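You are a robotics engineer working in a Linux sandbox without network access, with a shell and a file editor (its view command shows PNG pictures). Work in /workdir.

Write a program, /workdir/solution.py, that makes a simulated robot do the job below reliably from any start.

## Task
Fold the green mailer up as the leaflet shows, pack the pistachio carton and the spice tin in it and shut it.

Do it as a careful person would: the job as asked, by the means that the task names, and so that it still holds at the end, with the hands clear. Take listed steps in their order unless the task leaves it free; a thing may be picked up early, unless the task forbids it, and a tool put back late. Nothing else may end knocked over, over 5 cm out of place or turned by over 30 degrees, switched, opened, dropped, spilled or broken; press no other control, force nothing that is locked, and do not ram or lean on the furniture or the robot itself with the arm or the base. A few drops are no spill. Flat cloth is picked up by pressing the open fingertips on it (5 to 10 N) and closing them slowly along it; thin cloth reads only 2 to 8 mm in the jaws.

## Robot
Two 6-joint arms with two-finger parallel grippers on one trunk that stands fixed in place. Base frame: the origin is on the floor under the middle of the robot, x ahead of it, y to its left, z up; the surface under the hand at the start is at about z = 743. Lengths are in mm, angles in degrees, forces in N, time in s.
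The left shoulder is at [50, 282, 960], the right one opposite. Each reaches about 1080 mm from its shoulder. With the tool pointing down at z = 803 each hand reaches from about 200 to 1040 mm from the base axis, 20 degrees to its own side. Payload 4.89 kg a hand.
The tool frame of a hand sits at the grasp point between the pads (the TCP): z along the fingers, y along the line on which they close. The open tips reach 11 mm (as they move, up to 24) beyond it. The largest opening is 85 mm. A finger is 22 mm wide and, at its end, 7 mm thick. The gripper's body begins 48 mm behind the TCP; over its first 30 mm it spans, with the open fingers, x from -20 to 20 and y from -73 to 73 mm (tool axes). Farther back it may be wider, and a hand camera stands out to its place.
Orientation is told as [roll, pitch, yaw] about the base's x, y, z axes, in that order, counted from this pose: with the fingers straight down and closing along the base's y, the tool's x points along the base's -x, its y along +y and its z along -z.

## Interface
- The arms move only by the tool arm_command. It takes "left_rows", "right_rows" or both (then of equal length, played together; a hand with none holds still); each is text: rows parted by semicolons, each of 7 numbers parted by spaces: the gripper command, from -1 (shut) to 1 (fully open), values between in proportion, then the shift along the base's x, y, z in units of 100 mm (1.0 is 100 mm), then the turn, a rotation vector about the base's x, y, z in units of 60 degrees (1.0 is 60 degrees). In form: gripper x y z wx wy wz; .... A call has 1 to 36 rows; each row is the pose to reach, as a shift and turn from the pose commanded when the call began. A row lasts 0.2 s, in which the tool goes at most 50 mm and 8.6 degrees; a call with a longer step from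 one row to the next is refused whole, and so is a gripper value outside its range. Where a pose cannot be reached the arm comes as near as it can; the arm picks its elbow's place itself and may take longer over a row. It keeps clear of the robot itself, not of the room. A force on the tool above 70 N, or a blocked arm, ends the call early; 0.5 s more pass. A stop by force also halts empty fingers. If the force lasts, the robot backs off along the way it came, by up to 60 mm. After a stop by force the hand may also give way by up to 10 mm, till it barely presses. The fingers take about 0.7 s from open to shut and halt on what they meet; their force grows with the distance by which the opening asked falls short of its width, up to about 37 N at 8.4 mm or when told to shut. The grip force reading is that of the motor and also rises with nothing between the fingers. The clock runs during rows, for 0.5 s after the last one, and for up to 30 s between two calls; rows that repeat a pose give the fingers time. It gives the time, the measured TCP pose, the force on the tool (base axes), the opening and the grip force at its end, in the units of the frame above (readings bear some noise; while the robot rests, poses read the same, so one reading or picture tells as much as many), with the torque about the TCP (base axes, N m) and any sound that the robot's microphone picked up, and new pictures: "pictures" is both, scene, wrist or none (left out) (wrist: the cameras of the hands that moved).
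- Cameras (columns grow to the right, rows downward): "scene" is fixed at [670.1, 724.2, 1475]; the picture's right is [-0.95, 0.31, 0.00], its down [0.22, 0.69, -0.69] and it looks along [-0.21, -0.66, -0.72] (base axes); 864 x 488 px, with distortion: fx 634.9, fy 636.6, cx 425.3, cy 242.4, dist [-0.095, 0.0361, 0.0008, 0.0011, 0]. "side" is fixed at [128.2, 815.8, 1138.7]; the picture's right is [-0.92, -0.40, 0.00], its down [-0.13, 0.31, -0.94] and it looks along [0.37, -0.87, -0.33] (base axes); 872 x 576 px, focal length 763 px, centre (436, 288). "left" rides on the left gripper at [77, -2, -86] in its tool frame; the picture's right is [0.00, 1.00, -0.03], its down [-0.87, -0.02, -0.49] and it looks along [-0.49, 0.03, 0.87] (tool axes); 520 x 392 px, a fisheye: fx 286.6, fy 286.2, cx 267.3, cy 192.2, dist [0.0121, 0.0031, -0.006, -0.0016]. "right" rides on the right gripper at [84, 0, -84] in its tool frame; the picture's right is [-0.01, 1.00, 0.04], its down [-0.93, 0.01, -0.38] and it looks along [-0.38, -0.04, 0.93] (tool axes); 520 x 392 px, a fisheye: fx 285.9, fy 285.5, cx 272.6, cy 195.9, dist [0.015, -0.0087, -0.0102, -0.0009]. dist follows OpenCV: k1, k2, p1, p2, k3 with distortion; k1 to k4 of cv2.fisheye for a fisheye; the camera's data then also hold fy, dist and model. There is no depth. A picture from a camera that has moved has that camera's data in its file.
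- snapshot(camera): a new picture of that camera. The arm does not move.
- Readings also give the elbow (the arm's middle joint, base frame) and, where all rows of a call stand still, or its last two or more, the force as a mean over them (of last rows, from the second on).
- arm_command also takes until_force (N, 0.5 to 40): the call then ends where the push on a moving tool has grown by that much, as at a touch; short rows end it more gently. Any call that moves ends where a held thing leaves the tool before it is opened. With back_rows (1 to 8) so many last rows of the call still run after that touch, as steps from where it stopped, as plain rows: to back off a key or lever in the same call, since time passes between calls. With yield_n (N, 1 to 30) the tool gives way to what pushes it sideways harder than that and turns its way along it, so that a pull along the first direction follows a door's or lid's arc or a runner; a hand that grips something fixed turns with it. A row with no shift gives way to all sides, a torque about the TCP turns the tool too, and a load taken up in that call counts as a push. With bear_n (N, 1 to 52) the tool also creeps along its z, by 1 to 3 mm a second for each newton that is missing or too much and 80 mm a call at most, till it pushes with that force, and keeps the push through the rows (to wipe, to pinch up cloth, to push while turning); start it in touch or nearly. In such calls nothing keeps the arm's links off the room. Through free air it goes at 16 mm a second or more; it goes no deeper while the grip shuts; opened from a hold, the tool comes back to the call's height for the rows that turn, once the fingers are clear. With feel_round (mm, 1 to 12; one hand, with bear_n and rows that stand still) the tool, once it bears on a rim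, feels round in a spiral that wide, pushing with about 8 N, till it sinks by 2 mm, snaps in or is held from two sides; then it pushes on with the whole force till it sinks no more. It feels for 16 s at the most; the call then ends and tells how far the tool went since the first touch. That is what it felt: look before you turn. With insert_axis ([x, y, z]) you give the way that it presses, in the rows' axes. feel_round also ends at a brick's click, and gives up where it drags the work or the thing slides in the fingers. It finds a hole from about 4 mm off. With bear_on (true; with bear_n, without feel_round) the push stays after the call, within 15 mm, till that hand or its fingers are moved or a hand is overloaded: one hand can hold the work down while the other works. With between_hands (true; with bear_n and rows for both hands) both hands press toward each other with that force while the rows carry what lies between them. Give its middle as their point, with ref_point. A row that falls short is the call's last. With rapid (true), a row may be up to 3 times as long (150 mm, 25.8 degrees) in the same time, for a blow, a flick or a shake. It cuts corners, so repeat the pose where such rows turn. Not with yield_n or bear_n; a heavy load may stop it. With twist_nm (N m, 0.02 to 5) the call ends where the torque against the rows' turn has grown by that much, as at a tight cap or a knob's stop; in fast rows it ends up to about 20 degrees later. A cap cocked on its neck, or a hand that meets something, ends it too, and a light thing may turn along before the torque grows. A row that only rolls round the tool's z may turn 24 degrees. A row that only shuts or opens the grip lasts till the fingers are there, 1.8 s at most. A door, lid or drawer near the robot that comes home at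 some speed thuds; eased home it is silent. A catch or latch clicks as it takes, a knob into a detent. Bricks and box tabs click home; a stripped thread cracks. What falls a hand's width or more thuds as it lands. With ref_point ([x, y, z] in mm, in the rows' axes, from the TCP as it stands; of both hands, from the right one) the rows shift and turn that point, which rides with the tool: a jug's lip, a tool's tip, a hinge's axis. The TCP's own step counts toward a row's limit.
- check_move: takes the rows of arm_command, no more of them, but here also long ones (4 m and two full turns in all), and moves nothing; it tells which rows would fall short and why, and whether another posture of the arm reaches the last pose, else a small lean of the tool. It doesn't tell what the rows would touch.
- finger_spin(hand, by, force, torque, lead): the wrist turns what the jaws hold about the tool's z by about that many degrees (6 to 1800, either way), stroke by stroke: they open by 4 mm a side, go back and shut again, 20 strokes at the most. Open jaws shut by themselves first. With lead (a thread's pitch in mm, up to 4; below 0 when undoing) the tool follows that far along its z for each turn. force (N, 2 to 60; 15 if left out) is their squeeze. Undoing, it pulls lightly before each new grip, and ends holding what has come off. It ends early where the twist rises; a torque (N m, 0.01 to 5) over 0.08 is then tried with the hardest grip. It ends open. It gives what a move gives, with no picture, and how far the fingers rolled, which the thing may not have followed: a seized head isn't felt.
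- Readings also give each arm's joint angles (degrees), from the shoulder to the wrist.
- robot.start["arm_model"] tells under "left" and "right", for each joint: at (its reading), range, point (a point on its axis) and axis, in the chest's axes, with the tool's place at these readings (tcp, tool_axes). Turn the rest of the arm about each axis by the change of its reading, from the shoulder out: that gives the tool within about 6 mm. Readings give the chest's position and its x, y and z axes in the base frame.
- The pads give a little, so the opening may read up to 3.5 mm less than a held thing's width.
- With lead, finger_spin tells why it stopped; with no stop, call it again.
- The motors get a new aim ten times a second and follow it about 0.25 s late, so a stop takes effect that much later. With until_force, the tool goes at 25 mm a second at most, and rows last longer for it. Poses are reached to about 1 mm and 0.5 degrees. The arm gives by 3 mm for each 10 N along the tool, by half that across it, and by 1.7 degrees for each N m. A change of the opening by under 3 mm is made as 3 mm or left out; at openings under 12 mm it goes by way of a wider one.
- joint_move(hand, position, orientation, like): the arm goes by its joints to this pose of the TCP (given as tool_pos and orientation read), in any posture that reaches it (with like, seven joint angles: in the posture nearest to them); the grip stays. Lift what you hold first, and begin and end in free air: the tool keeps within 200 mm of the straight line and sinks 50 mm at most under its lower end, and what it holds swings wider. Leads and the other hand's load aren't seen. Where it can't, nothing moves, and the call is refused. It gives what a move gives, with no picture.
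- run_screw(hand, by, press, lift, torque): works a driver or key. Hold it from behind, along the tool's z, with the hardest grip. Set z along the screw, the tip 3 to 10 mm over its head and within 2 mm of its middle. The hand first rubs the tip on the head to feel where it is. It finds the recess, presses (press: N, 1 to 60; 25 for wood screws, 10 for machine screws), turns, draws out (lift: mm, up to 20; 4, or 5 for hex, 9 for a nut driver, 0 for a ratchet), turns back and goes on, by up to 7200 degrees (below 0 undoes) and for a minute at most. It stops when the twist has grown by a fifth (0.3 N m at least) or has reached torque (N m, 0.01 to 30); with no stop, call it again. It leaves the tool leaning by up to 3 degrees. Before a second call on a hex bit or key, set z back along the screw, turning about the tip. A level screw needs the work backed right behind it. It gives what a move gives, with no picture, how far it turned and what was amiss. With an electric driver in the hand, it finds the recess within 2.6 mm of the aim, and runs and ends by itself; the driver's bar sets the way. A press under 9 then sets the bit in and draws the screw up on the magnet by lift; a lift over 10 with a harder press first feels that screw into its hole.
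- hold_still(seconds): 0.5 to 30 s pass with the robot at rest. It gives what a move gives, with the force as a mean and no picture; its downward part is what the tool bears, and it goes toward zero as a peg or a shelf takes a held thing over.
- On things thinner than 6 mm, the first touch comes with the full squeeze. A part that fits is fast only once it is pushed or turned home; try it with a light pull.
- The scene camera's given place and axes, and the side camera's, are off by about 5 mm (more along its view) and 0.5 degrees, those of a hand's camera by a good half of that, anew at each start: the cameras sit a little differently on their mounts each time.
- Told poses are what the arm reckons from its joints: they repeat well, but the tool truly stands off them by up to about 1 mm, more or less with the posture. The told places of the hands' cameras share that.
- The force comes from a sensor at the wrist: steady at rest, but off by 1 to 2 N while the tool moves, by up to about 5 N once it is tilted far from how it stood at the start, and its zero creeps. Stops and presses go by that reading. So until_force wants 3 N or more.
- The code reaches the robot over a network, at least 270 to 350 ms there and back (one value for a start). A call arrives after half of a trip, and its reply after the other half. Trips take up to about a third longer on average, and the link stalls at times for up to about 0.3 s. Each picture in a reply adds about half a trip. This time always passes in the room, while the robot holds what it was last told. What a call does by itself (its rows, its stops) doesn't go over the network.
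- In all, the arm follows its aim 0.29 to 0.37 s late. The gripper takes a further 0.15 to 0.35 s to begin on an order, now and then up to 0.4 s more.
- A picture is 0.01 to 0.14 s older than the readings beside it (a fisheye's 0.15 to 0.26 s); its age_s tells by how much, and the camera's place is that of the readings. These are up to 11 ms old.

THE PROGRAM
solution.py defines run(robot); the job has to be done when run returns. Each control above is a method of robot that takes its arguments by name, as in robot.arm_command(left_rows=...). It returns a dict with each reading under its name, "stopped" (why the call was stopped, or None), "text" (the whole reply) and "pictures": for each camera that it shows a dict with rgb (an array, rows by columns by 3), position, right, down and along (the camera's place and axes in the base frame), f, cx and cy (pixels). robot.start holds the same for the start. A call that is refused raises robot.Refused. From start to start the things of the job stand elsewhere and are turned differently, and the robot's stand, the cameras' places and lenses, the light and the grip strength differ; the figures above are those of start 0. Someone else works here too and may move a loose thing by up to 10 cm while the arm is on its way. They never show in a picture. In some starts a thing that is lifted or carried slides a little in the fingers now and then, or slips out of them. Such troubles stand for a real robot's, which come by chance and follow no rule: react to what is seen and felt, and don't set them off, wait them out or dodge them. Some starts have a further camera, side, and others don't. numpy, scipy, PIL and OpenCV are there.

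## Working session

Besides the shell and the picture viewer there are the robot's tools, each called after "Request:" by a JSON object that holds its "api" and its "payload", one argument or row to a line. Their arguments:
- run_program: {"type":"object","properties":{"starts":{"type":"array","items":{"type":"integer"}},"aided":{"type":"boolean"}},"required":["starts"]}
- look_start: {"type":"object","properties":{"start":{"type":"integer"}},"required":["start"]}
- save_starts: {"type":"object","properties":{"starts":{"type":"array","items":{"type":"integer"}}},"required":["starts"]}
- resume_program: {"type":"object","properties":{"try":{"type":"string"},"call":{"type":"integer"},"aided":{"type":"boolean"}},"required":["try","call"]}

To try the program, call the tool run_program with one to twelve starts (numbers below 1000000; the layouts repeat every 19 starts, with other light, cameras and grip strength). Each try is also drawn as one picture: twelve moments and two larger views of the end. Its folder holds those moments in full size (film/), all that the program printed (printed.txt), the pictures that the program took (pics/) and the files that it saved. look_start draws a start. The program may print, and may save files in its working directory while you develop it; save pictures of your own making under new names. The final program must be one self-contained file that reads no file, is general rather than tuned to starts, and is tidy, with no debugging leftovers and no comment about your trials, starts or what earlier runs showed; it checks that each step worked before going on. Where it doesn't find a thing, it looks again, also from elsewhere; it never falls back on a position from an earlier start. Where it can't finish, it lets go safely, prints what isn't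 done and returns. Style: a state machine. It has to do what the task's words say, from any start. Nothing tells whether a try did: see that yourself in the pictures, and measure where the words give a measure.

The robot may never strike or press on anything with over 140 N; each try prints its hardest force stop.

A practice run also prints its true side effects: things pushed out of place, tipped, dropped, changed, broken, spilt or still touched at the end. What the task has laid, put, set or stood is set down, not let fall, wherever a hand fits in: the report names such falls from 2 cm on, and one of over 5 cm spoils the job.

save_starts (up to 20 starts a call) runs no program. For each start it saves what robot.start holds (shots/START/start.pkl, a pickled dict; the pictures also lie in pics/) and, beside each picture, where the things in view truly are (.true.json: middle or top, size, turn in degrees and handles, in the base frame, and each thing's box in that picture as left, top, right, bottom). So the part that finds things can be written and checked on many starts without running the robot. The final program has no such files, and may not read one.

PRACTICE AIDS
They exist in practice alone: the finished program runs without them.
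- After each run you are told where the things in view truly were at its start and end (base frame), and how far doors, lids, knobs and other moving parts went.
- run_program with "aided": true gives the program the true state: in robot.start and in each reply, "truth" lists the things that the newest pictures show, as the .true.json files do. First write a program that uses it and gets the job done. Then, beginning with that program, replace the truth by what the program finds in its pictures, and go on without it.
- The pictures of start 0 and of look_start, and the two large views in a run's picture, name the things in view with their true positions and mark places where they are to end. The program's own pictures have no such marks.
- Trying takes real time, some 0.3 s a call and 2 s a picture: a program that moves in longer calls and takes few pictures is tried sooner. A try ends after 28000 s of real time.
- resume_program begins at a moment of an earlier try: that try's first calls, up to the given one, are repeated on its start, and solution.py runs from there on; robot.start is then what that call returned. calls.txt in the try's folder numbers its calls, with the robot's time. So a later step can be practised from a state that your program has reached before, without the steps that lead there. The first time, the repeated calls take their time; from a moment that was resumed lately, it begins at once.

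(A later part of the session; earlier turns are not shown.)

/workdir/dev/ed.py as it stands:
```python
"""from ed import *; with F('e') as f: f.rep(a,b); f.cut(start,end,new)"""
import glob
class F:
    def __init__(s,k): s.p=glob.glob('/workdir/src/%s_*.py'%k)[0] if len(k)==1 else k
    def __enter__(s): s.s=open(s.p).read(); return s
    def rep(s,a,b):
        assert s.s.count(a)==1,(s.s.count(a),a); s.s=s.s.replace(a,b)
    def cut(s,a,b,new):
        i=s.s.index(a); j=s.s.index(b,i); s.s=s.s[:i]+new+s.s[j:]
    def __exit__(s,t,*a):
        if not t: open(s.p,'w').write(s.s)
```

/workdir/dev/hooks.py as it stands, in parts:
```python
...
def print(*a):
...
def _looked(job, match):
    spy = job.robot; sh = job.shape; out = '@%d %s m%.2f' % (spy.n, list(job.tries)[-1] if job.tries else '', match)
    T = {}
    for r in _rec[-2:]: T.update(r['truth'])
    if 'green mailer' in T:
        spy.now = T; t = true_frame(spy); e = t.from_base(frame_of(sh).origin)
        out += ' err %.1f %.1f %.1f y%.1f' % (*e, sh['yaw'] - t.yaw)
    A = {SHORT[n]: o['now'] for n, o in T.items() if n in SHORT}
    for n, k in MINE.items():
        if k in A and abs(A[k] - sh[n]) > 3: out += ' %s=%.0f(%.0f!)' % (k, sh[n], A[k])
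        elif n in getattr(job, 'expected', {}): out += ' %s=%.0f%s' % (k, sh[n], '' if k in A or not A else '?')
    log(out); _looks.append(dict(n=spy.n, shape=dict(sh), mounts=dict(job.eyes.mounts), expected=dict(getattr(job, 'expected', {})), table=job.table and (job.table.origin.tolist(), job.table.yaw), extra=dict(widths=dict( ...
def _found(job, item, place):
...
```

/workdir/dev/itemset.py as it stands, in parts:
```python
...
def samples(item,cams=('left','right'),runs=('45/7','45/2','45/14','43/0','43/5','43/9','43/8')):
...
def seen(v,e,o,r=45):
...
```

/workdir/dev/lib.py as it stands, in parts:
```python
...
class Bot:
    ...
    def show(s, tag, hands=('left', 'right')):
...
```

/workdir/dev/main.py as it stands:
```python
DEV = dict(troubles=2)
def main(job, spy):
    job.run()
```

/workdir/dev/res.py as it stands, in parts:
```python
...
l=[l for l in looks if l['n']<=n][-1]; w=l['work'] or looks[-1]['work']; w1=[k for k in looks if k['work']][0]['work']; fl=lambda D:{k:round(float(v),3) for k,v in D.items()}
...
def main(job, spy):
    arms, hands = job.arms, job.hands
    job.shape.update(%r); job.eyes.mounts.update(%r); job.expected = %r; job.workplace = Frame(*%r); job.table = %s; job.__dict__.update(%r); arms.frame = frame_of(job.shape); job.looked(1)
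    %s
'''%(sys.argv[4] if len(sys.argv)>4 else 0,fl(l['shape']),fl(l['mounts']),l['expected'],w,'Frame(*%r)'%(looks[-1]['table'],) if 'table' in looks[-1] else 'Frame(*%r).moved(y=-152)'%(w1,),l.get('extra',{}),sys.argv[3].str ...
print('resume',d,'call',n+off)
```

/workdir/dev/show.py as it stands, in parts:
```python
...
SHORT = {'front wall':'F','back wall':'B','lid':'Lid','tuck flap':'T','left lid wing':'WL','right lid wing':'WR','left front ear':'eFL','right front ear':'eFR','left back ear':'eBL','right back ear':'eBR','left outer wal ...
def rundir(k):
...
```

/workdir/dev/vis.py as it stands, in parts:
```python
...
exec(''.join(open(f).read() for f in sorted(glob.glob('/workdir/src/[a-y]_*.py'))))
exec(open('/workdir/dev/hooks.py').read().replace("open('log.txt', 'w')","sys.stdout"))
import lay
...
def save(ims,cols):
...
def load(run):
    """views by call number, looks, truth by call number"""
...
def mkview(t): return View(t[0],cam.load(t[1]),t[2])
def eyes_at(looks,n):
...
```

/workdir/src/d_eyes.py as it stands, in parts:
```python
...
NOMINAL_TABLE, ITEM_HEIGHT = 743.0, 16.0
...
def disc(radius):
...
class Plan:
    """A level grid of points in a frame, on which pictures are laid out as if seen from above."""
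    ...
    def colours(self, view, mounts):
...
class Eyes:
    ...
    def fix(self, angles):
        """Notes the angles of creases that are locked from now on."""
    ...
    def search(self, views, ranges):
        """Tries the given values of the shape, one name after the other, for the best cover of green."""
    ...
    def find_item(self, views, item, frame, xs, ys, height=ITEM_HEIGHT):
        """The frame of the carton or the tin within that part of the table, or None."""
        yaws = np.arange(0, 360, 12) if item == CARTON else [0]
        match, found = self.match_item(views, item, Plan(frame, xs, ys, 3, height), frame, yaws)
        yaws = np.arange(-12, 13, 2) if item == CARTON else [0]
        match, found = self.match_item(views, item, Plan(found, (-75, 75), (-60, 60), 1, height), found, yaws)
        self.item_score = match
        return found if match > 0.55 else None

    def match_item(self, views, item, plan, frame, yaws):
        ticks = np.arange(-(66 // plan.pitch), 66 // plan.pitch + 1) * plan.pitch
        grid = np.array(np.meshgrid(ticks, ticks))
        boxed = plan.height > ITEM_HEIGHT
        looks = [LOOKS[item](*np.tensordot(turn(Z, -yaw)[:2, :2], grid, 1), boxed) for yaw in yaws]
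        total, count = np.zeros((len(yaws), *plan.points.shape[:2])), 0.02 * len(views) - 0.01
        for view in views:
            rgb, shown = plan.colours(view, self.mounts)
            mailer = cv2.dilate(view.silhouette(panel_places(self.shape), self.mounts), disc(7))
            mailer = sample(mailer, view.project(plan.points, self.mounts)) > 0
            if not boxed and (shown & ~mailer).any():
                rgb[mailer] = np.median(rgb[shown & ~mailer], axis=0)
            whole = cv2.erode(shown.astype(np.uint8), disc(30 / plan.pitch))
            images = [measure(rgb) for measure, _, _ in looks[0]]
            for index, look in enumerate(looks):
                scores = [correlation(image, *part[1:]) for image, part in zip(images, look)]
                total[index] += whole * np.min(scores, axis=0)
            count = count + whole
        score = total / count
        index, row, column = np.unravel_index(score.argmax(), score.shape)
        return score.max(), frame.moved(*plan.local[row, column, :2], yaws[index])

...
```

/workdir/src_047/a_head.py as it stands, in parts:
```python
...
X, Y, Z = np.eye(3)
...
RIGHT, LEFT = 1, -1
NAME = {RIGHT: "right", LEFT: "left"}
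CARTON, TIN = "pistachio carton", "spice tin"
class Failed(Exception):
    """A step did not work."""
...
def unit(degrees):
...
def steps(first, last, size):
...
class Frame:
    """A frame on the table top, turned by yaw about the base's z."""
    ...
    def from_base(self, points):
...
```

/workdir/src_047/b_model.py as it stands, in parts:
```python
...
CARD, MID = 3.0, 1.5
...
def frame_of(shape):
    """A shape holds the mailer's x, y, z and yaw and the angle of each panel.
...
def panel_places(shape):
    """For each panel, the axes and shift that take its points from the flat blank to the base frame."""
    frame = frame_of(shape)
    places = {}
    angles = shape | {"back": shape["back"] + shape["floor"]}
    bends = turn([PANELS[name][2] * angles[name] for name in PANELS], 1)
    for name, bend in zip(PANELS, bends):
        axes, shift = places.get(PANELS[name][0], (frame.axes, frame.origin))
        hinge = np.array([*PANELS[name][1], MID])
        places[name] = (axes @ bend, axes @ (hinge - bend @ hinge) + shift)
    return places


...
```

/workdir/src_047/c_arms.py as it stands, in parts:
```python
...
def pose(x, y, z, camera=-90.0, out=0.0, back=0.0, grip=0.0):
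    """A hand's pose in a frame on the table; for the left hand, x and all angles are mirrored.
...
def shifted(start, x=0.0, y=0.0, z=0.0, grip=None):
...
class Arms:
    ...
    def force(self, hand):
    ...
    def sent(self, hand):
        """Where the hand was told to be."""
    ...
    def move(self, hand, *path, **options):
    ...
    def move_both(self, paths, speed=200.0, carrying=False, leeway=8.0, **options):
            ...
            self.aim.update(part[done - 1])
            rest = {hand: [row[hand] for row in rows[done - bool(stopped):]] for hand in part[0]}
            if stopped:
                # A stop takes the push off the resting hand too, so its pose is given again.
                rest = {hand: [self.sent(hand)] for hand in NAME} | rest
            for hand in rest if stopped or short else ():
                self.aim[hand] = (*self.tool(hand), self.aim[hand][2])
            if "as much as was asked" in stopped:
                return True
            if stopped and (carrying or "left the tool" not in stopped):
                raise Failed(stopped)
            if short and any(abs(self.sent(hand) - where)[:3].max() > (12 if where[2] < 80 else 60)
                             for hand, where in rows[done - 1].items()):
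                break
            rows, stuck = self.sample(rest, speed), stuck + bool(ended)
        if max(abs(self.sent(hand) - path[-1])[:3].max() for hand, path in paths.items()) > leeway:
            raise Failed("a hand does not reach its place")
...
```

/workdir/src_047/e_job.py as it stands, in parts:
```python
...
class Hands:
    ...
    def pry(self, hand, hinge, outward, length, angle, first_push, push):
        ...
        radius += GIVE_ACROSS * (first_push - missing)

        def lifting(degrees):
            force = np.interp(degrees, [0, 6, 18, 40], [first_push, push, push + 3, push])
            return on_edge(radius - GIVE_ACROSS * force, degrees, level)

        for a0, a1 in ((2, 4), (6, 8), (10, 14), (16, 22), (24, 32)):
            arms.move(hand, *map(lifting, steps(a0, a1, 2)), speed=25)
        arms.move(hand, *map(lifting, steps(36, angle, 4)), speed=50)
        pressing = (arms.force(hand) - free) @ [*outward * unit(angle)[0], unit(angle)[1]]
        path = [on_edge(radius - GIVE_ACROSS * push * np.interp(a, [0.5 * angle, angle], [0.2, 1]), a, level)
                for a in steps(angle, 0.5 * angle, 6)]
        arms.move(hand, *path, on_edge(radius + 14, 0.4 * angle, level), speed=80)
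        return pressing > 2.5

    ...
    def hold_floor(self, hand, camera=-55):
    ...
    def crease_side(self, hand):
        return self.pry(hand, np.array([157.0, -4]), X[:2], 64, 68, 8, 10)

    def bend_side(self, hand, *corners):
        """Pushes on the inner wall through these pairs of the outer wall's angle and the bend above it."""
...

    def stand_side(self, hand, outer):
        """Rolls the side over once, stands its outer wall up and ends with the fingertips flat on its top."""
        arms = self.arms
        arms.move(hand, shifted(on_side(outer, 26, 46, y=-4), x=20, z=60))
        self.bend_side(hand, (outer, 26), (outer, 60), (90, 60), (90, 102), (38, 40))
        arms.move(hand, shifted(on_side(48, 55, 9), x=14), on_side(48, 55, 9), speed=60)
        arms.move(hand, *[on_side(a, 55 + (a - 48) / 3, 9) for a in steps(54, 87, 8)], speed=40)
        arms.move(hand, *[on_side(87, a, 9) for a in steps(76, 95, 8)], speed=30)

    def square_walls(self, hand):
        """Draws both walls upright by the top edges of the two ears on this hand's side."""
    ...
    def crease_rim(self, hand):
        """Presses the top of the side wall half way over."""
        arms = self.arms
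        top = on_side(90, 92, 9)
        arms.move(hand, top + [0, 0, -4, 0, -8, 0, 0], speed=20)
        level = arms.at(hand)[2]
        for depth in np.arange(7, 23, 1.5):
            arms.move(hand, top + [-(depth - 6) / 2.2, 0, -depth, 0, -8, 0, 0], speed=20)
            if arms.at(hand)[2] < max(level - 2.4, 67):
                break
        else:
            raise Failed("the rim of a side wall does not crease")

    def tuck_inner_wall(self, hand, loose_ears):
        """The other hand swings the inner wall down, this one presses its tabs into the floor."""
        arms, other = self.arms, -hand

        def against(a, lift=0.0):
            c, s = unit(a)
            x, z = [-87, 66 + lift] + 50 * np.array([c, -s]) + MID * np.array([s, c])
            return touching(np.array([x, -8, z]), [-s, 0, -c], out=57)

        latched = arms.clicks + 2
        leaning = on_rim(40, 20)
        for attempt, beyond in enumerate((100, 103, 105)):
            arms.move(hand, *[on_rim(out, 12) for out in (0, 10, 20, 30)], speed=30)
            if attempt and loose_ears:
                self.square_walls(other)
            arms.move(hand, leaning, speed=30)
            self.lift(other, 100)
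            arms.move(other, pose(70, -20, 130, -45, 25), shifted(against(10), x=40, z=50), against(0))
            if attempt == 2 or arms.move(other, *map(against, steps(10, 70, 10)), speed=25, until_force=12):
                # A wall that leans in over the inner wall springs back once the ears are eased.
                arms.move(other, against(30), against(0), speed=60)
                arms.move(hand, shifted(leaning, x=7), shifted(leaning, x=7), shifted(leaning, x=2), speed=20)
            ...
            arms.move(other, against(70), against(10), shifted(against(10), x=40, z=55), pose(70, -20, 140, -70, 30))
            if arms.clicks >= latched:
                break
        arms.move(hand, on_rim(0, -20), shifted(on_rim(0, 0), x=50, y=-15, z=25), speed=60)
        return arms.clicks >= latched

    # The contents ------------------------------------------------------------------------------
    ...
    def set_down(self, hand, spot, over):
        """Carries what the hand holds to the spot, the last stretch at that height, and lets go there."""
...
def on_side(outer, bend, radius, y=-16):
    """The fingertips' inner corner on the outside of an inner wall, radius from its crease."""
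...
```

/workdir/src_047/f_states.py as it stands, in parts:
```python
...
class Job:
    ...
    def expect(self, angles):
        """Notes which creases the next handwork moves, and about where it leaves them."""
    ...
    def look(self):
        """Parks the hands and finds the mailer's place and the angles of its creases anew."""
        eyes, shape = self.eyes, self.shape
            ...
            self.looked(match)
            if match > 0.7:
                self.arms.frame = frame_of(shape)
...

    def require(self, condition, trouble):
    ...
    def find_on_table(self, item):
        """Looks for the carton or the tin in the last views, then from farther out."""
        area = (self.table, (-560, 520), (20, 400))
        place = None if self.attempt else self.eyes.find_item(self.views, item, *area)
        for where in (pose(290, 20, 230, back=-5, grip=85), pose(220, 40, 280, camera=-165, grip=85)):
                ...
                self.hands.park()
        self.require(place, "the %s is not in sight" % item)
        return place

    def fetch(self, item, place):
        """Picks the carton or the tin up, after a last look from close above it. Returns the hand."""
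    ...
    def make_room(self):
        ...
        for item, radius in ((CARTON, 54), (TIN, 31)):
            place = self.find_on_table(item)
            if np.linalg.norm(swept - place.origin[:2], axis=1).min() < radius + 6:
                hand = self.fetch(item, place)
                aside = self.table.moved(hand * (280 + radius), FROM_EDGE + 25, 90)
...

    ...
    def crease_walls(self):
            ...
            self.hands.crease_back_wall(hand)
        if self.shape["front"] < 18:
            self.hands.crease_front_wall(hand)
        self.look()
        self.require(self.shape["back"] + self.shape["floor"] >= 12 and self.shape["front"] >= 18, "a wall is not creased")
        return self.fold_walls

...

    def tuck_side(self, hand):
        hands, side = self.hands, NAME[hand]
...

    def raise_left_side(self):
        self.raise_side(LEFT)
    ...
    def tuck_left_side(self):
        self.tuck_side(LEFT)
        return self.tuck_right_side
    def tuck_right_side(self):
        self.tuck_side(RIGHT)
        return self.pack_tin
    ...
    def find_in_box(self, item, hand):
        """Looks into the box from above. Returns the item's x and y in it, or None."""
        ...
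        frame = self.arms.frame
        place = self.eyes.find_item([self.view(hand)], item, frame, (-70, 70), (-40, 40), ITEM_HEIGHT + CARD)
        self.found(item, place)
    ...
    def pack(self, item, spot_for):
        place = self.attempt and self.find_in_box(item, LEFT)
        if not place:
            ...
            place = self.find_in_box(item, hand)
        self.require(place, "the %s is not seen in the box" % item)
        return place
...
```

```bash
cd /workdir && cat > dev/tucklog.py <<'E'
"""tucklog.py RUN.. : F,B|o,t,i at the end of each tuck phase"""
import sys,pickle; sys.path.insert(0,'/workdir/dev'); import geo,show,numpy as np
for k in sys.argv[1:]:
    rec=pickle.load(open(show.rundir(k)+'/rec.pkl','rb')); A={}; line=''; s='L'
    for r,nx in zip(rec,rec[1:]):
        T=r['truth']; tag=r['tag'].split('<')[0]
        for n,kk in show.SHORT.items():
            if n in T: A[kk]=T[n]['now']
        if 'green mailer' in T:
            Ry=geo.rot(geo.Z,T['green mailer']['yaw']); M=np.r_[(geo.rot(geo.Z,r['frame'][1]).T@(np.array(T['green mailer']['centre'])-r['frame'][0]))[:2],T['green mailer']['yaw']-r['frame'][1]]
            for q,full,src,sg in (('F','front wall','front ear',-1),('B','back wall','back ear',1)):
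                v=[Ry.T@np.array(T[sd+src]['axis'])*u*sg for sd,u in (('left ',1),('right ',-1)) if sd+src in T]
                if v and full not in T: v=np.mean(v,0); A[q]=(np.degrees(np.arctan2(v[2],v[1]*sg))+90)%360-90
        if tag=='stand_side' and not line: s='L' if r['hands'][0]<0 else 'R'; line='%s@%d %s'%(k,r['n'],s)
        if not line: continue
        st='%.0f,%.0f|%.0f,%.0f,%.0f'%(A['F'],A['B'],*[A[q+s] for q in 'oti']); c='*'*r['rep']['text'].count('click')+'!'*bool(r['rep'].get('stopped'))
        if tag=='crease_rim' and not nx['tag'].startswith(tag): line+=' rim '+st+' M%.0f,%.0f,%.0f'%tuple(M)
        elif tag=='tuck_inner_wall' and len(r['hands'])==2 and not c.count('!'): line+=' press '+st
        line+=c
        if tag=='park': print(line,'end',st); line=''
E
python3 dev/tucklog.py 47/8 47/11 47/12 47/14 45/2 45/14 42/1; python3 dev/show.py 47/14 312:346 | cut -c1-170
```

```text
47/8@234 L rim 88,83|90,60,59 M0,-0,0 press 87,84|90,87,93** end 87,85|90,90,90
47/8@269 R rim 87,87|89,64,57 M1,1,0** press 89,89|90,92,88 end 89,89|90,92,88
47/11@246 L rim 87,88|90,53,64 M-1,0,1** press 86,87|90,93,88 end 87,87|90,92,87
47/12@253 L rim 89,88|90,61,59 M1,1,0 press 83,83|90,81,100** end 86,86|90,89,91
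47/12@288 R rim 87,87|90,45,69 M0,2,1** press 89,89|90,93,87 end 89,89|90,93,87
47/14@275 L rim 87,87|90,60,59 M0,1,-0** press 86,85|90,93,88 end 87,86|90,93,87
47/14@310 R rim 87,86|24,-1,29 M0,2,-1 press 87,86|24,-1,29 press 87,86|24,-1,29 press 87,86|23,-1,29 end 87,87|23,-1,29
47/14@362 R rim 87,87|90,52,66 M-0,1,-1** press 88,88|90,94,86 end 89,89|90,93,87
45/2@235 L rim 89,88|89,63,59 M-1,1,-0** press 86,86|90,94,87 end 87,86|90,93,87
45/2@269 R rim 87,87|90,41,74 M-1,1,-0** press 88,88|90,93,88 end 89,89|90,92,87
45/14@285 L rim 88,87|89,65,56 M0,1,0 press 85,84|90,87,94** end 87,85|90,90,89
45/14@320 R rim 87,87|89,53,67 M0,0,-0** press 89,89|90,94,86 end 89,89|90,93,87
42/1@47 L rim 88,88|90,47,68 M-1,-0,-0 press 83,86|90,79,101** end 85,87|90,89,90
42/1@79 R rim 87,87|86,85,39 M-2,-0,-0** end 89,89|90,81,98
312 bend_side<stand_side R(174,-4,71 g0 F2,0,0 pad+/iR:0) B=86 eFR=74 eBL=90 oL=90 tL=93 oR=22 tR=9 iR=51 F=87 eFL=90 eBR=72 iL=87 M(0,1,-1,0)
313  R(63,-5,93 g0 F0,1,0 ) oR=24 eBR=73
314  R(57,-4,62 g0 F0,1,1 ) HANDS(16, 'conn', 'conn') 
315  R(167,-5,87 g0 F0,1,0 ) tR=-1 iR=29
317 stand_side<tuck_side R(98,-16,75 g0 F0,0,0 )  M(0,2,-1,0)
322 tuck_inner_wall<tuck_side R(83,-17,62 g0 F1,2,0 ) eFR=75
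326  L(90,-8,20 g0 F0,1,1 ) HANDS(7, 'pad-', 'coupl-') 
327  R(85,-16,59 g0 F0,0,0 ) HANDS(7, 'pad-', 'coupl-') 
328  L(87,-8,13 g0 F1,0,2 ) R(85,-16,49 g0 F0,0,0 ) HANDS(8, 'knuck-', 'coupl-') 
334  L(92,-7,20 g0 F0,1,1 ) HANDS(5, 'pad+', 'coupl-') 
335  R(85,-16,60 g0 F0,0,0 ) HANDS(5, 'pad+', 'coupl-') 
336  L(90,-8,14 g0 F1,1,2 ) R(85,-16,48 g0 F0,1,0 ) HANDS(6, 'knuck-', 'coupl-') 
342  R(85,-16,61 g0 F1,2,0 )  M(1,1,-1,0)
344  L(94,-7,19 g0 F0,0,2 ) HANDS(5, 'pad-', 'coupl-') 
345  R(85,-16,59 g0 F0,1,0 ) HANDS(2, 'pad+', 'foll-') 
346  L(91,-7,14 g0 F1,1,2 ) R(85,-16,48 g0 F0,0,1 ) HANDS(4, 'knuck-', 'coupl-') 
```

```bash
cd /workdir && cat > dev/boxed.py <<'E'
"""boxed.py RUN.. : in-box looks"""
import sys; sys.path.insert(0,'/workdir/dev')
from vis import *
ims=[]
for run in sys.argv[1:]:
    V,looks,TT=load(run); rec=pickle.load(open(show.rundir(run)+'/rec.pkl','rb')); ns=[r['n'] for r in rec if r['tag']=='view<find_in_box']; seen=set()
    for n in ns:
        e=eyes_at(looks,n); v=mkview(V[n]); fr=frame_of(e.shape); out='%s@%d'%(run,n); key=()
        for it in (CARTON,TIN):
            t=fr.from_base(TT[n][it]['centre'])[:2]; p=e.find_item([v],it,fr,(-70,70),(-40,40),ITEM_HEIGHT+CARD); inside=abs(t[0])<90; key+=(round(t[0]/20) if inside else None,)
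            out+=' | %s %s %.2f %s'%(it[:5],'in ' if inside else 'out',e.item_score,p and (fr.from_base(p.origin)[:2]-t).round())
        if key in seen: continue
        seen.add(key); print(out)
        if key[0] is not None: ims.append(np.clip(Plan(fr,(-110,110),(-75,75),.8,19).colours(v,e.mounts)[0],0,255).astype(np.uint8)[::-1])
save(ims,4)
E
python3 dev/boxed.py 47/8 47/12 47/14 45/2; ALL=1 python3 dev/show.py 47/12 259:268 | cut -c1-120
```

```text
47/8@316 | pista out 0.51 None | spice in  0.94 [-1. -0.]
47/8@326 | pista out 0.52 None | spice in  0.92 [-1. -1.]
47/8@358 | pista out 0.45 None | spice in  0.93 [-1.  1.]
47/8@388 | pista in  0.37 None | spice in  0.93 [-1.  1.]
47/12@346 | pista out 0.49 None | spice in  0.95 [ 1. -1.]
47/12@356 | pista out 0.46 None | spice in  0.94 [ 1. -1.]
47/12@387 | pista in  0.78 [-0.  4.] | spice in  0.90 [-2. -3.]
47/14@424 | pista out 0.59 [277. -12.] | spice out 0.50 None
47/14@466 | pista out 0.45 None | spice in  0.95 [-1.  1.]
47/14@476 | pista out 0.42 None | spice in  0.95 [-0.  0.]
47/14@506 | pista in  0.74 [-1.  2.] | spice in  0.96 [-1.  1.]
45/2@326 | pista out 0.42 None | spice in  0.93 [ 0. -1.]
259 stand_side<tuck_side L(-148,-16,59 g0 F-1,0,-1 pad-/iL:0) F=67 B=64 eFL=74 eBL=72 eBR=72 oL=50 tL=2 iL=48 oR=38 iR=2
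260  L(-99,-16,74 g0 F-1,0,1 pad-/iL:0) eFL=89 eBL=89 oL=89 iL=54
261  L(-96,-16,73 g0 F0,0,5 pad-/iL:0) tL=5 iL=69
262 lift<square_walls R(23,-4,86 g0 F0,0,-1 ) iL=73
263 square_walls<tuck_side R(99,0,68 g85 F-1,-1,0 ) 
264  R(86,1,49 g26 F3,-1,9 coupl-/Lid:-3 pad+/eFR:-4 pad-/eBR:-4 coupl-/WR:-3) F=92 B=91 eBR=88 oR=30 Lid=-6 eFR=88
265  R(87,0,51 g29 F0,-1,6 coupl-/Lid:-3 pad+/eFR:-3 pad-/eBR:-3 coupl-/WR:-3) F=89 B=88 eBR=86 Lid=-2 eFR=87
266 crease_rim<tuck_side L(-94,-16,71 g0 F-3,-1,11 pad-/tL:-1 pad-/iL:-1) tL=12 iL=85
267  L(-93,-16,70 g0 F-4,-2,16 pad-/tL:-1 pad-/iL:-1) tL=16
268  L(-91,-16,69 g0 F-2,-2,16 pad-/tL:-1 pad-/iL:-1) tL=31 iL=76
```

View /workdir/v/a.png

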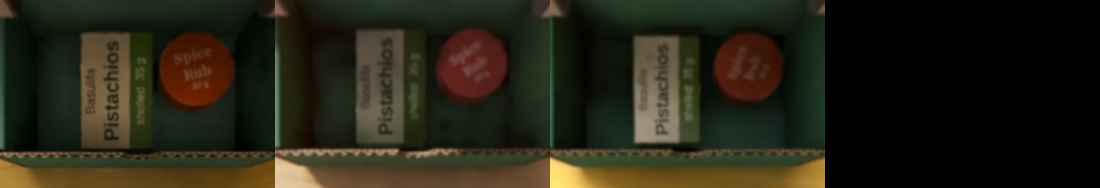

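```bash
cd /workdir && cat > /tmp/t.py <<'E'
import sys; sys.path.insert(0,'/workdir/dev')
from vis import *
V,looks,TT=load('47/8'); n=388; e=eyes_at(looks,n); v=mkview(V[n]); fr=frame_of(e.shape); plan=Plan(fr,(-70,70),(-40,40),3,19)
m,f=e.match_item([v],CARTON,plan,fr,np.arange(0,360,12)); print(m,fr.from_base(f.origin),f.yaw-fr.yaw)
sh=plan.colours(v,e.mounts)[1]; print('\n'.join(''.join('#' if s else '.' for s in r[::2]) for r in sh[::-4]))
E
python3 /tmp/t.py
```

```text
0.5990342928631471 [68.  5.  0.] 0.0
########################
########################
########################
########################
########################
########################
########################
```

```bash
cd /workdir && python3 - <<'E'
import sys; sys.path.insert(0,'dev')
from ed import *
with F('d') as f:
    f.cut("        yaws = np.arange(0, 360, 12)","        looks = [","""        _, found = self.match_item(views, item, frame, xs, ys, np.arange(0, 360, 10), 3, height)
        match, found = self.match_item(views, item, found, (-9, 9), (-9, 9), np.arange(-10, 11, 2), 1, height)
        self.item_score = match
        return found if match > 0.55 else None

    def match_item(self, views, item, frame, xs, ys, yaws, pitch, height):
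        margin = 66 // pitch
        ticks = np.arange(-margin, margin + 1) * pitch
        plan = Plan(frame, xs + ticks[[0, -1]], ys + ticks[[0, -1]], pitch, height)
        grid = np.array(np.meshgrid(ticks, ticks))
        boxed, yaws = height > ITEM_HEIGHT, yaws if item == CARTON else [0]
""")
    f.rep("disc(30 / plan.pitch)","disc(30 / pitch)")
    f.rep("score = total / count\n        index","score = (total / count)[:, margin:-margin, margin:-margin]\n        index")
    f.rep("plan.local[row, column, :2], yaws","plan.local[row + margin, column + margin, :2], yaws")
with F('f') as f: f.rep("(-70, 70), (-40, 40)","(-62, 62), (-32, 32)")
with F('dev/boxed.py') as f: f.rep("(-70,70),(-40,40)","(-62,62),(-32,32)")
E
python3 dev/boxed.py 47/8 47/12 47/14 45/2; cat > /tmp/t.py <<'E'
import sys; sys.path.insert(0,'/workdir/dev')
from itemset import *
L=pickle.load(open('/workdir/dev/lays.pkl','rb'))
for it in (CARTON,TIN):
  R={'hit':[],'miss':[],'false':[],'none':[]}
  for name,v,e,o in samples(it,runs=('45/7','45/2','45/14','47/8','47/11','47/12','47/14')):
    k=int(re.search(r'(?:s|/)(\d+)',name)[1])%19; tab=Frame([*L[k][0][:2],e.shape['z']],L[k][1])
    if np.linalg.norm(frame_of(e.shape).origin-o['centre'])<90: continue
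    p=e.find_item([v],it,tab,(-560,520),(20,400)); sn=seen(v,e,o)
    R['hit' if p and np.linalg.norm(p.origin-o['centre'])<30 else 'false' if p else 'miss' if sn else 'none'].append('%.2f %s'%(e.item_score,name))
  print(it,len(R['hit']),sorted(R['hit'])[:4],'miss',R['miss'],'false',R['false'],'none',sorted(R['none'])[-3:])
E
time python3 /tmp/t.py
```

```text
47/8@316 | pista out 0.57 [339.  74.] | spice in  0.94 [-1. -0.]
47/8@326 | pista out 0.56 [312.  70.] | spice in  0.92 [-1. -1.]
47/8@358 | pista out 0.56 [328.  11.] | spice in  0.93 [-1.  1.]
47/8@388 | pista in  0.74 [-1.  5.] | spice in  0.93 [-1.  1.]
47/12@346 | pista out 0.59 [350.  35.] | spice in  0.95 [ 1. -1.]
47/12@356 | pista out 0.53 None | spice in  0.94 [ 1. -1.]
47/12@387 | pista in  0.78 [-1.  4.] | spice in  0.90 [-2. -3.]
47/14@424 | pista out 0.35 None | spice out 0.26 None
47/14@466 | pista out 0.47 None | spice in  0.95 [-1.  1.]
47/14@476 | pista out 0.42 None | spice in  0.95 [-0.  0.]
47/14@506 | pista in  0.80 [-1.  2.] | spice in  0.96 [-1.  1.]
45/2@326 | pista out 0.49 None | spice in  0.93 [ 0. -1.]
pistachio carton 52 ['0.55 47/14@48', '0.57 s16r', '0.57 s27r', '0.58 47/11@26'] miss ['0.46 s17l'] false ['0.58 47/14@213'] none ['0.52 s30r', '0.53 s11l', '0.54 47/14@387']
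spice tin 58 ['0.58 s17r', '0.61 45/7@28', '0.71 s13l', '0.72 47/11@96'] miss ['0.12 47/8@265'] false ['0.56 45/2@99', '0.58 45/14@35', '0.60 47/8@93', '0.56 47/11@183', '0.61 47/12@98', '0.58 47/12@189', '0.57 47/12@190', '0.59 47/12@283'] none ['0.54 47/11@121', '0.54 47/14@48', '0.55 47/12@284']
real	2m30.976s
user	2m29.337s
sys	0m1.854s
```

```bash
cd /workdir && cat > /tmp/t.py <<'E'
import sys; sys.path.insert(0,'/workdir/dev')
from vis import *
V,looks,TT=load('45/7'); e=eyes_at(looks,50); tab=Frame(*looks[-1]['table'])
for n in (29,35,47):
    p=e.find_item([mkview(V[n]),mkview(V[n-1])],CARTON,tab,(-560,520),(20,400)); print(n,e.item_score,p and tab.from_base(p.origin).round())
E
python3 /tmp/t.py; python3 dev/drift.py 47/8 47/11 47/12 47/14; python3 - <<'E'
import pickle
r=pickle.load(open('/workdir/runs/047_start14/rec.pkl','rb'))
for x in r[402:417]:
    o=x['truth'].get('spice tin'); print(x['n'],x['tag'][:10],x['rep'].get('right_tool_pos'),x['rep'].get('right_grip_width'),x['rep'].get('right_gripper_force'),o and (o['centre'],o['tilt'],o['size'][0]))
E
python3 dev/show.py 47/14 524:556 | cut -c1-200
```

```text
29 0.677393304491506 [-421.  217.    0.]
35 0.35645273125287397 None
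47 0.674435235921619 [-421.  217.    0.]
47/8 90-91 park G(-6,-1,0)
47/11 109-110 fold_front_wall G(-0,6,-1)
47/12 
47/14 298-299 tuck_inner_wall G(-5,1,1)
403 fetch<pack [390.7, -440.0, 877.5] 85.3 0.0 ([389.0, -444.0, 745.0], 0, 55.0)
404 settle<fet [390.7, -439.9, 877.4] 85.3 0.1 ([389.0, -444.0, 745.0], 0, 55.0)
405 view<fetch None None None ([389.0, -444.0, 745.0], 0, 55.0)
406 reaches<on None None None ([389.0, -444.0, 745.0], 0, 55.0)
407 reaches<on None None None ([389.0, -444.0, 745.0], 0, 55.0)
408 pick_up<fe [386.7, -439.4, 777.9] 85.3 0.1 ([389.0, -444.0, 745.0], 0, 55.0)
409 pick_up<fe [386.8, -439.3, 756.9] 85.3 0.1 ([389.0, -444.0, 745.0], 0, 55.0)
410 pick_up<fe [386.1, -437.9, 759.8] 62.3 0.0 ([389.0, -444.0, 745.0], 0, 55.0)
411 pick_up<fe [385.6, -437.2, 760.6] 59.2 0.2 ([389.0, -444.0, 745.0], 0, 55.0)
412 pick_up<fe [385.6, -437.2, 760.5] 56.3 0.1 ([389.0, -444.0, 745.0], 0, 55.0)
413 pick_up<fe [386.0, -437.1, 762.0] 54.5 32.2 ([389.0, -444.0, 745.0], 0, 55.0)
414 pick_up<fe [384.8, -436.8, 775.7] 54.5 32.5 ([388.0, -444.0, 759.0], 0, 55.0)
415 set_down<p [439.9, -421.2, 776.1] 53.1 0.7 ([421.0, -435.0, 745.0], 0, 55.0)
416 park<let_g [500.7, -355.9, 1001.3] 85.3 0.0 ([421.0, -435.0, 745.0], 0, 55.0)
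417 settle<par [500.6, -355.9, 1001.4] 85.3 0.1 ([421.0, -435.0, 745.0], 0, 55.0)
525 both<tuck_wings L(-130,49,182 g50 F0,1,0 ) R(130,49,182 g50 F0,1,0 ) B=89 Lid=2 T=31 eFR=90 eBL=90 oL=90 tL=93 oR=90 tR=93 iR=87 F=89 eFL=90 eBR=90 iL=87 M(-1,2,0,0)
527  L(-120,53,133 g3 F0,1,1 pad-/WL:-1) R(120,52,134 g3 F0,1,0 pad-/WR:-0) Lid=3 M(-1,0,0,0)
528  L(-101,20,131 g3 F-3,1,0 pad-/WL:-0) R(101,20,131 g3 F2,1,2 pad+/WR:-1) WL=60 WR=61 M(1,1,1,0)
529  L(-80,15,130 g3 F-2,2,0 pad+/WL:-1) R(79,15,131 g3 F1,1,4 pad-/WR:-0) WL=93 WR=94
530  L(-82,-19,87 g3 F-2,2,4 pad-/WL:-1) R(82,-19,87 g3 F2,3,1 pad-/WR:-1) Lid=43 WL=89 WR=90 M(1,2,1,0)
531 leave_wing<shut_lid R(82,-19,87 g16 F0,4,1 ) WR=88
532  R(173,-51,113 g16 F0,3,0 ) B=91
534 shut_lid<shut_lid R(20,-23,134 g64 F-1,1,1 pad-/Lid:1 pad+/T:-0) T=35
541  R(20,-26,128 g62 F-2,0,2 pad+/T:-0) Lid=45 T=48
542  R(20,-26,122 g56 F-1,-2,3 pad+/T:-1) Lid=47 T=61 M(2,2,1,0)
543  R(20,-23,114 g48 F1,-2,4 pad+/T:-1) Lid=50 T=81 M(2,4,2,0)
544  R(19,-20,108 g38 F1,-1,4 pad-/Lid:0 pad+/T:-1) Lid=53 T=104 M(1,5,2,0)
545  R(19,-22,100 g35 F1,-1,4 pad-/Lid:-0 pad+/T:-0) Lid=57 T=110
546  R(20,-26,91 g36 F1,1,3 pad-/Lid:-0 pad+/T:-0) Lid=63 T=108
547  R(20,-30,83 g41 F0,3,5 pad-/Lid:0 pad+/T:0) Lid=67 T=103
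549  R(20,-47,75 g61 F0,4,3 pad-/Lid:-0) Lid=76 T=100
550  R(19,-49,71 g60 F-1,2,3 pad-/Lid:-0) Lid=82 T=97
551  R(20,-50,65 g60 F0,1,5 pad-/Lid:-0) Lid=88 T=92
552  R(19,-50,62 g60 F1,1,3 pad-/Lid:-0) Lid=91 T=88
```

```bash
cd /workdir && python3 - <<'E'
import sys; sys.path.insert(0,'dev')
from ed import *
with F('d') as f:
    f.rep("match > 0.55","match > (0.6 if item == CARTON and height == ITEM_HEIGHT else 0.66)")
with F('e') as f:
    f.rep('''        arms.move(hand, *map(lifting, steps(36, angle, 4)), speed=50)
        pressing = (arms.force(hand) - free) @ [*outward * unit(angle)[0], unit(angle)[1]]
''','''        if (arms.force(hand) - free) @ [*outward * unit(32)[0], unit(32)[1]] < 3.5:
            return False
        arms.move(hand, *map(lifting, steps(36, angle, 4)), speed=50)
''')
    f.rep("return pressing > 2.5","return True")
    f.rep("np.array([157.0, -4]), X[:2], 64,","np.array([158.2, -4]), X[:2], 62.8,")
    f.cut("    def stand_side","        arms.move(hand, shifted(on_side(48",'''    def push_ears_in(self, hand):
        """Takes the ears off the outer wall, which they would wedge down."""
        start = pose(118, -4, 36, camera=0, grip=24)
        self.arms.move(hand, shifted(start, y=-15, z=70), shifted(start, z=20))
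        self.arms.move(hand, start, *[shifted(start, x=-15, z=-8)] * 2, shifted(start, x=-8, z=15), speed=40)
        self.arms.move(hand, shifted(start, y=-15, z=85))

    def roll_side(self, hand, outer):
        """Rolls the side over once, so that its inner wall stays bent."""
        self.arms.move(hand, shifted(on_side(outer, 26, 46, y=-4), x=20, z=60))
        self.bend_side(hand, (outer, 26), (outer, 60), (90, 60), (90, 102), (38, 40))

    def stand_side(self, hand):
        """Stands the outer wall up and ends with the fingertips flat on its top."""
        arms = self.arms
        if arms.sent(hand)[2] > 120:
            arms.move(hand, shifted(on_side(48, 55, 9), x=25, z=50))
''')
    f.rep('''        arms.move(hand, top + [0, 0, -4, 0, -8, 0, 0], speed=20)
''','''        free = min(arms.force(hand)[2], 2)
        arms.move(hand, top + [0, 0, -4, 0, -8, 0, 0], speed=20)
''')
    f.rep('''does not crease")
''','''does not crease")
        if arms.force(hand)[2] - free < 4:
            raise Failed("the side wall does not stand")
''')
with F('f') as f:
    f.rep("if match > 0.7:","if match > 0.8:")
    f.rep('self.shape["front"] < 18','self.shape["front"] < 10'); f.rep('''        self.require(self.shape["back"] + self.shape["floor"] >= 12 and self.shape["front"] >= 18, "a wall is not creased")''','''        self.require(self.shape["back"] + self.shape["floor"] >= 12, "the back wall is not creased")
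        self.require(self.shape["front"] >= 10, "the front wall is not creased")''')
    f.cut("    def tuck_side","    def raise_left_side",'''    def tuck_side(self, hand, first):
        hands, side = self.hands, NAME[hand]
        outer, top, inner = (side + " " + panel for panel in ("outer", "top", "inner"))
        tabs = 2 if first else 4
        self.expect({name: self.shape[name] for name in ("back", "right outer", outer, top, inner)})
        if self.arms.clicks < tabs:
            hands.hold_floor(-hand, camera=-55 if first else 0)
            if self.shape[top] + self.shape[inner] < 70:
                if not first:
                    hands.push_ears_in(hand)
                hands.roll_side(hand, np.clip(self.shape[outer], 28, 45))
            hands.stand_side(hand)
            if first:
                hands.square_walls(-hand)
            hands.crease_rim(hand)
            self.expect(self.expected | {outer: 50, top: 35, inner: 60})
            hands.tuck_inner_wall(hand, first, tabs)
        self.require(self.arms.clicks >= tabs, "the tabs did not click home")
        self.eyes.fix(dict.fromkeys([outer, top, inner, side + " front ear", side + " back ear"], 90))
        self.eyes.fix({"front": 87} if first else {"front": 89, "back": 89})
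        self.expect({"back": 86, "right outer": 27} if first else {})
        self.look()

''')
    f.rep("self.tuck_side(LEFT)","self.tuck_side(LEFT, first=True)"); f.rep("self.tuck_side(RIGHT)","self.tuck_side(RIGHT, first=False)")
    f.rep('''        self.require(place, "the %s is not in sight" % item)
        return place
''','''        return place
''')
    f.rep('''            place = self.find_on_table(item)
''','''            place = self.find_on_table(item)
            self.require(place, "the %s is not in sight" % item)
''')
    f.rep("place = None if self.attempt else self.eyes","place = None if self.attempt > 1 else self.eyes")
    f.cut("        place = self.attempt and self.find_in_box","        self.require(place, \"the %s is not seen in",'''        place, hand = self.find_on_table(item), LEFT
        if place:
            hand = self.fetch(item, place)
            self.hands.set_down(hand, spot_for(hand), 88)
        place = self.find_in_box(item, hand)
''')
with F('e') as f:
    f.rep("def tuck_inner_wall(self, hand, loose_ears):","def tuck_inner_wall(self, hand, loose_ears, tabs):")
    f.rep("        latched = arms.clicks + 2\n",""); f.rep("if arms.clicks >= latched:","if arms.clicks >= tabs:"); f.rep("        return arms.clicks >= latched\n","")
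with F('dev/hooks.py') as f: f.rep("tin=job.tin)","tin=job.tin), fixed=set(job.eyes.fixed), clicks=job.arms.clicks")
with F('dev/res.py') as f:
    f.rep("job.__dict__.update(%r);","job.__dict__.update(%r); job.eyes.fixed = set(%r); arms.clicks = %d;"); f.rep("l.get('extra',{}),","l.get('extra',{}),sorted(l.get('fixed',[])),l.get('clicks',2*(l['shape']['left top']>70)+2*(l['shape']['right top']>70)),")
E
python3 dev/lint.py | grep -v 'looked\|found'; ./full 3
```

```text
undefined log in find_mailer
unused globals {'at_heights', 'along_outline'}
unused Plan height
unused Eyes item_score
unused Eyes debug
long lines [443, 714]
```

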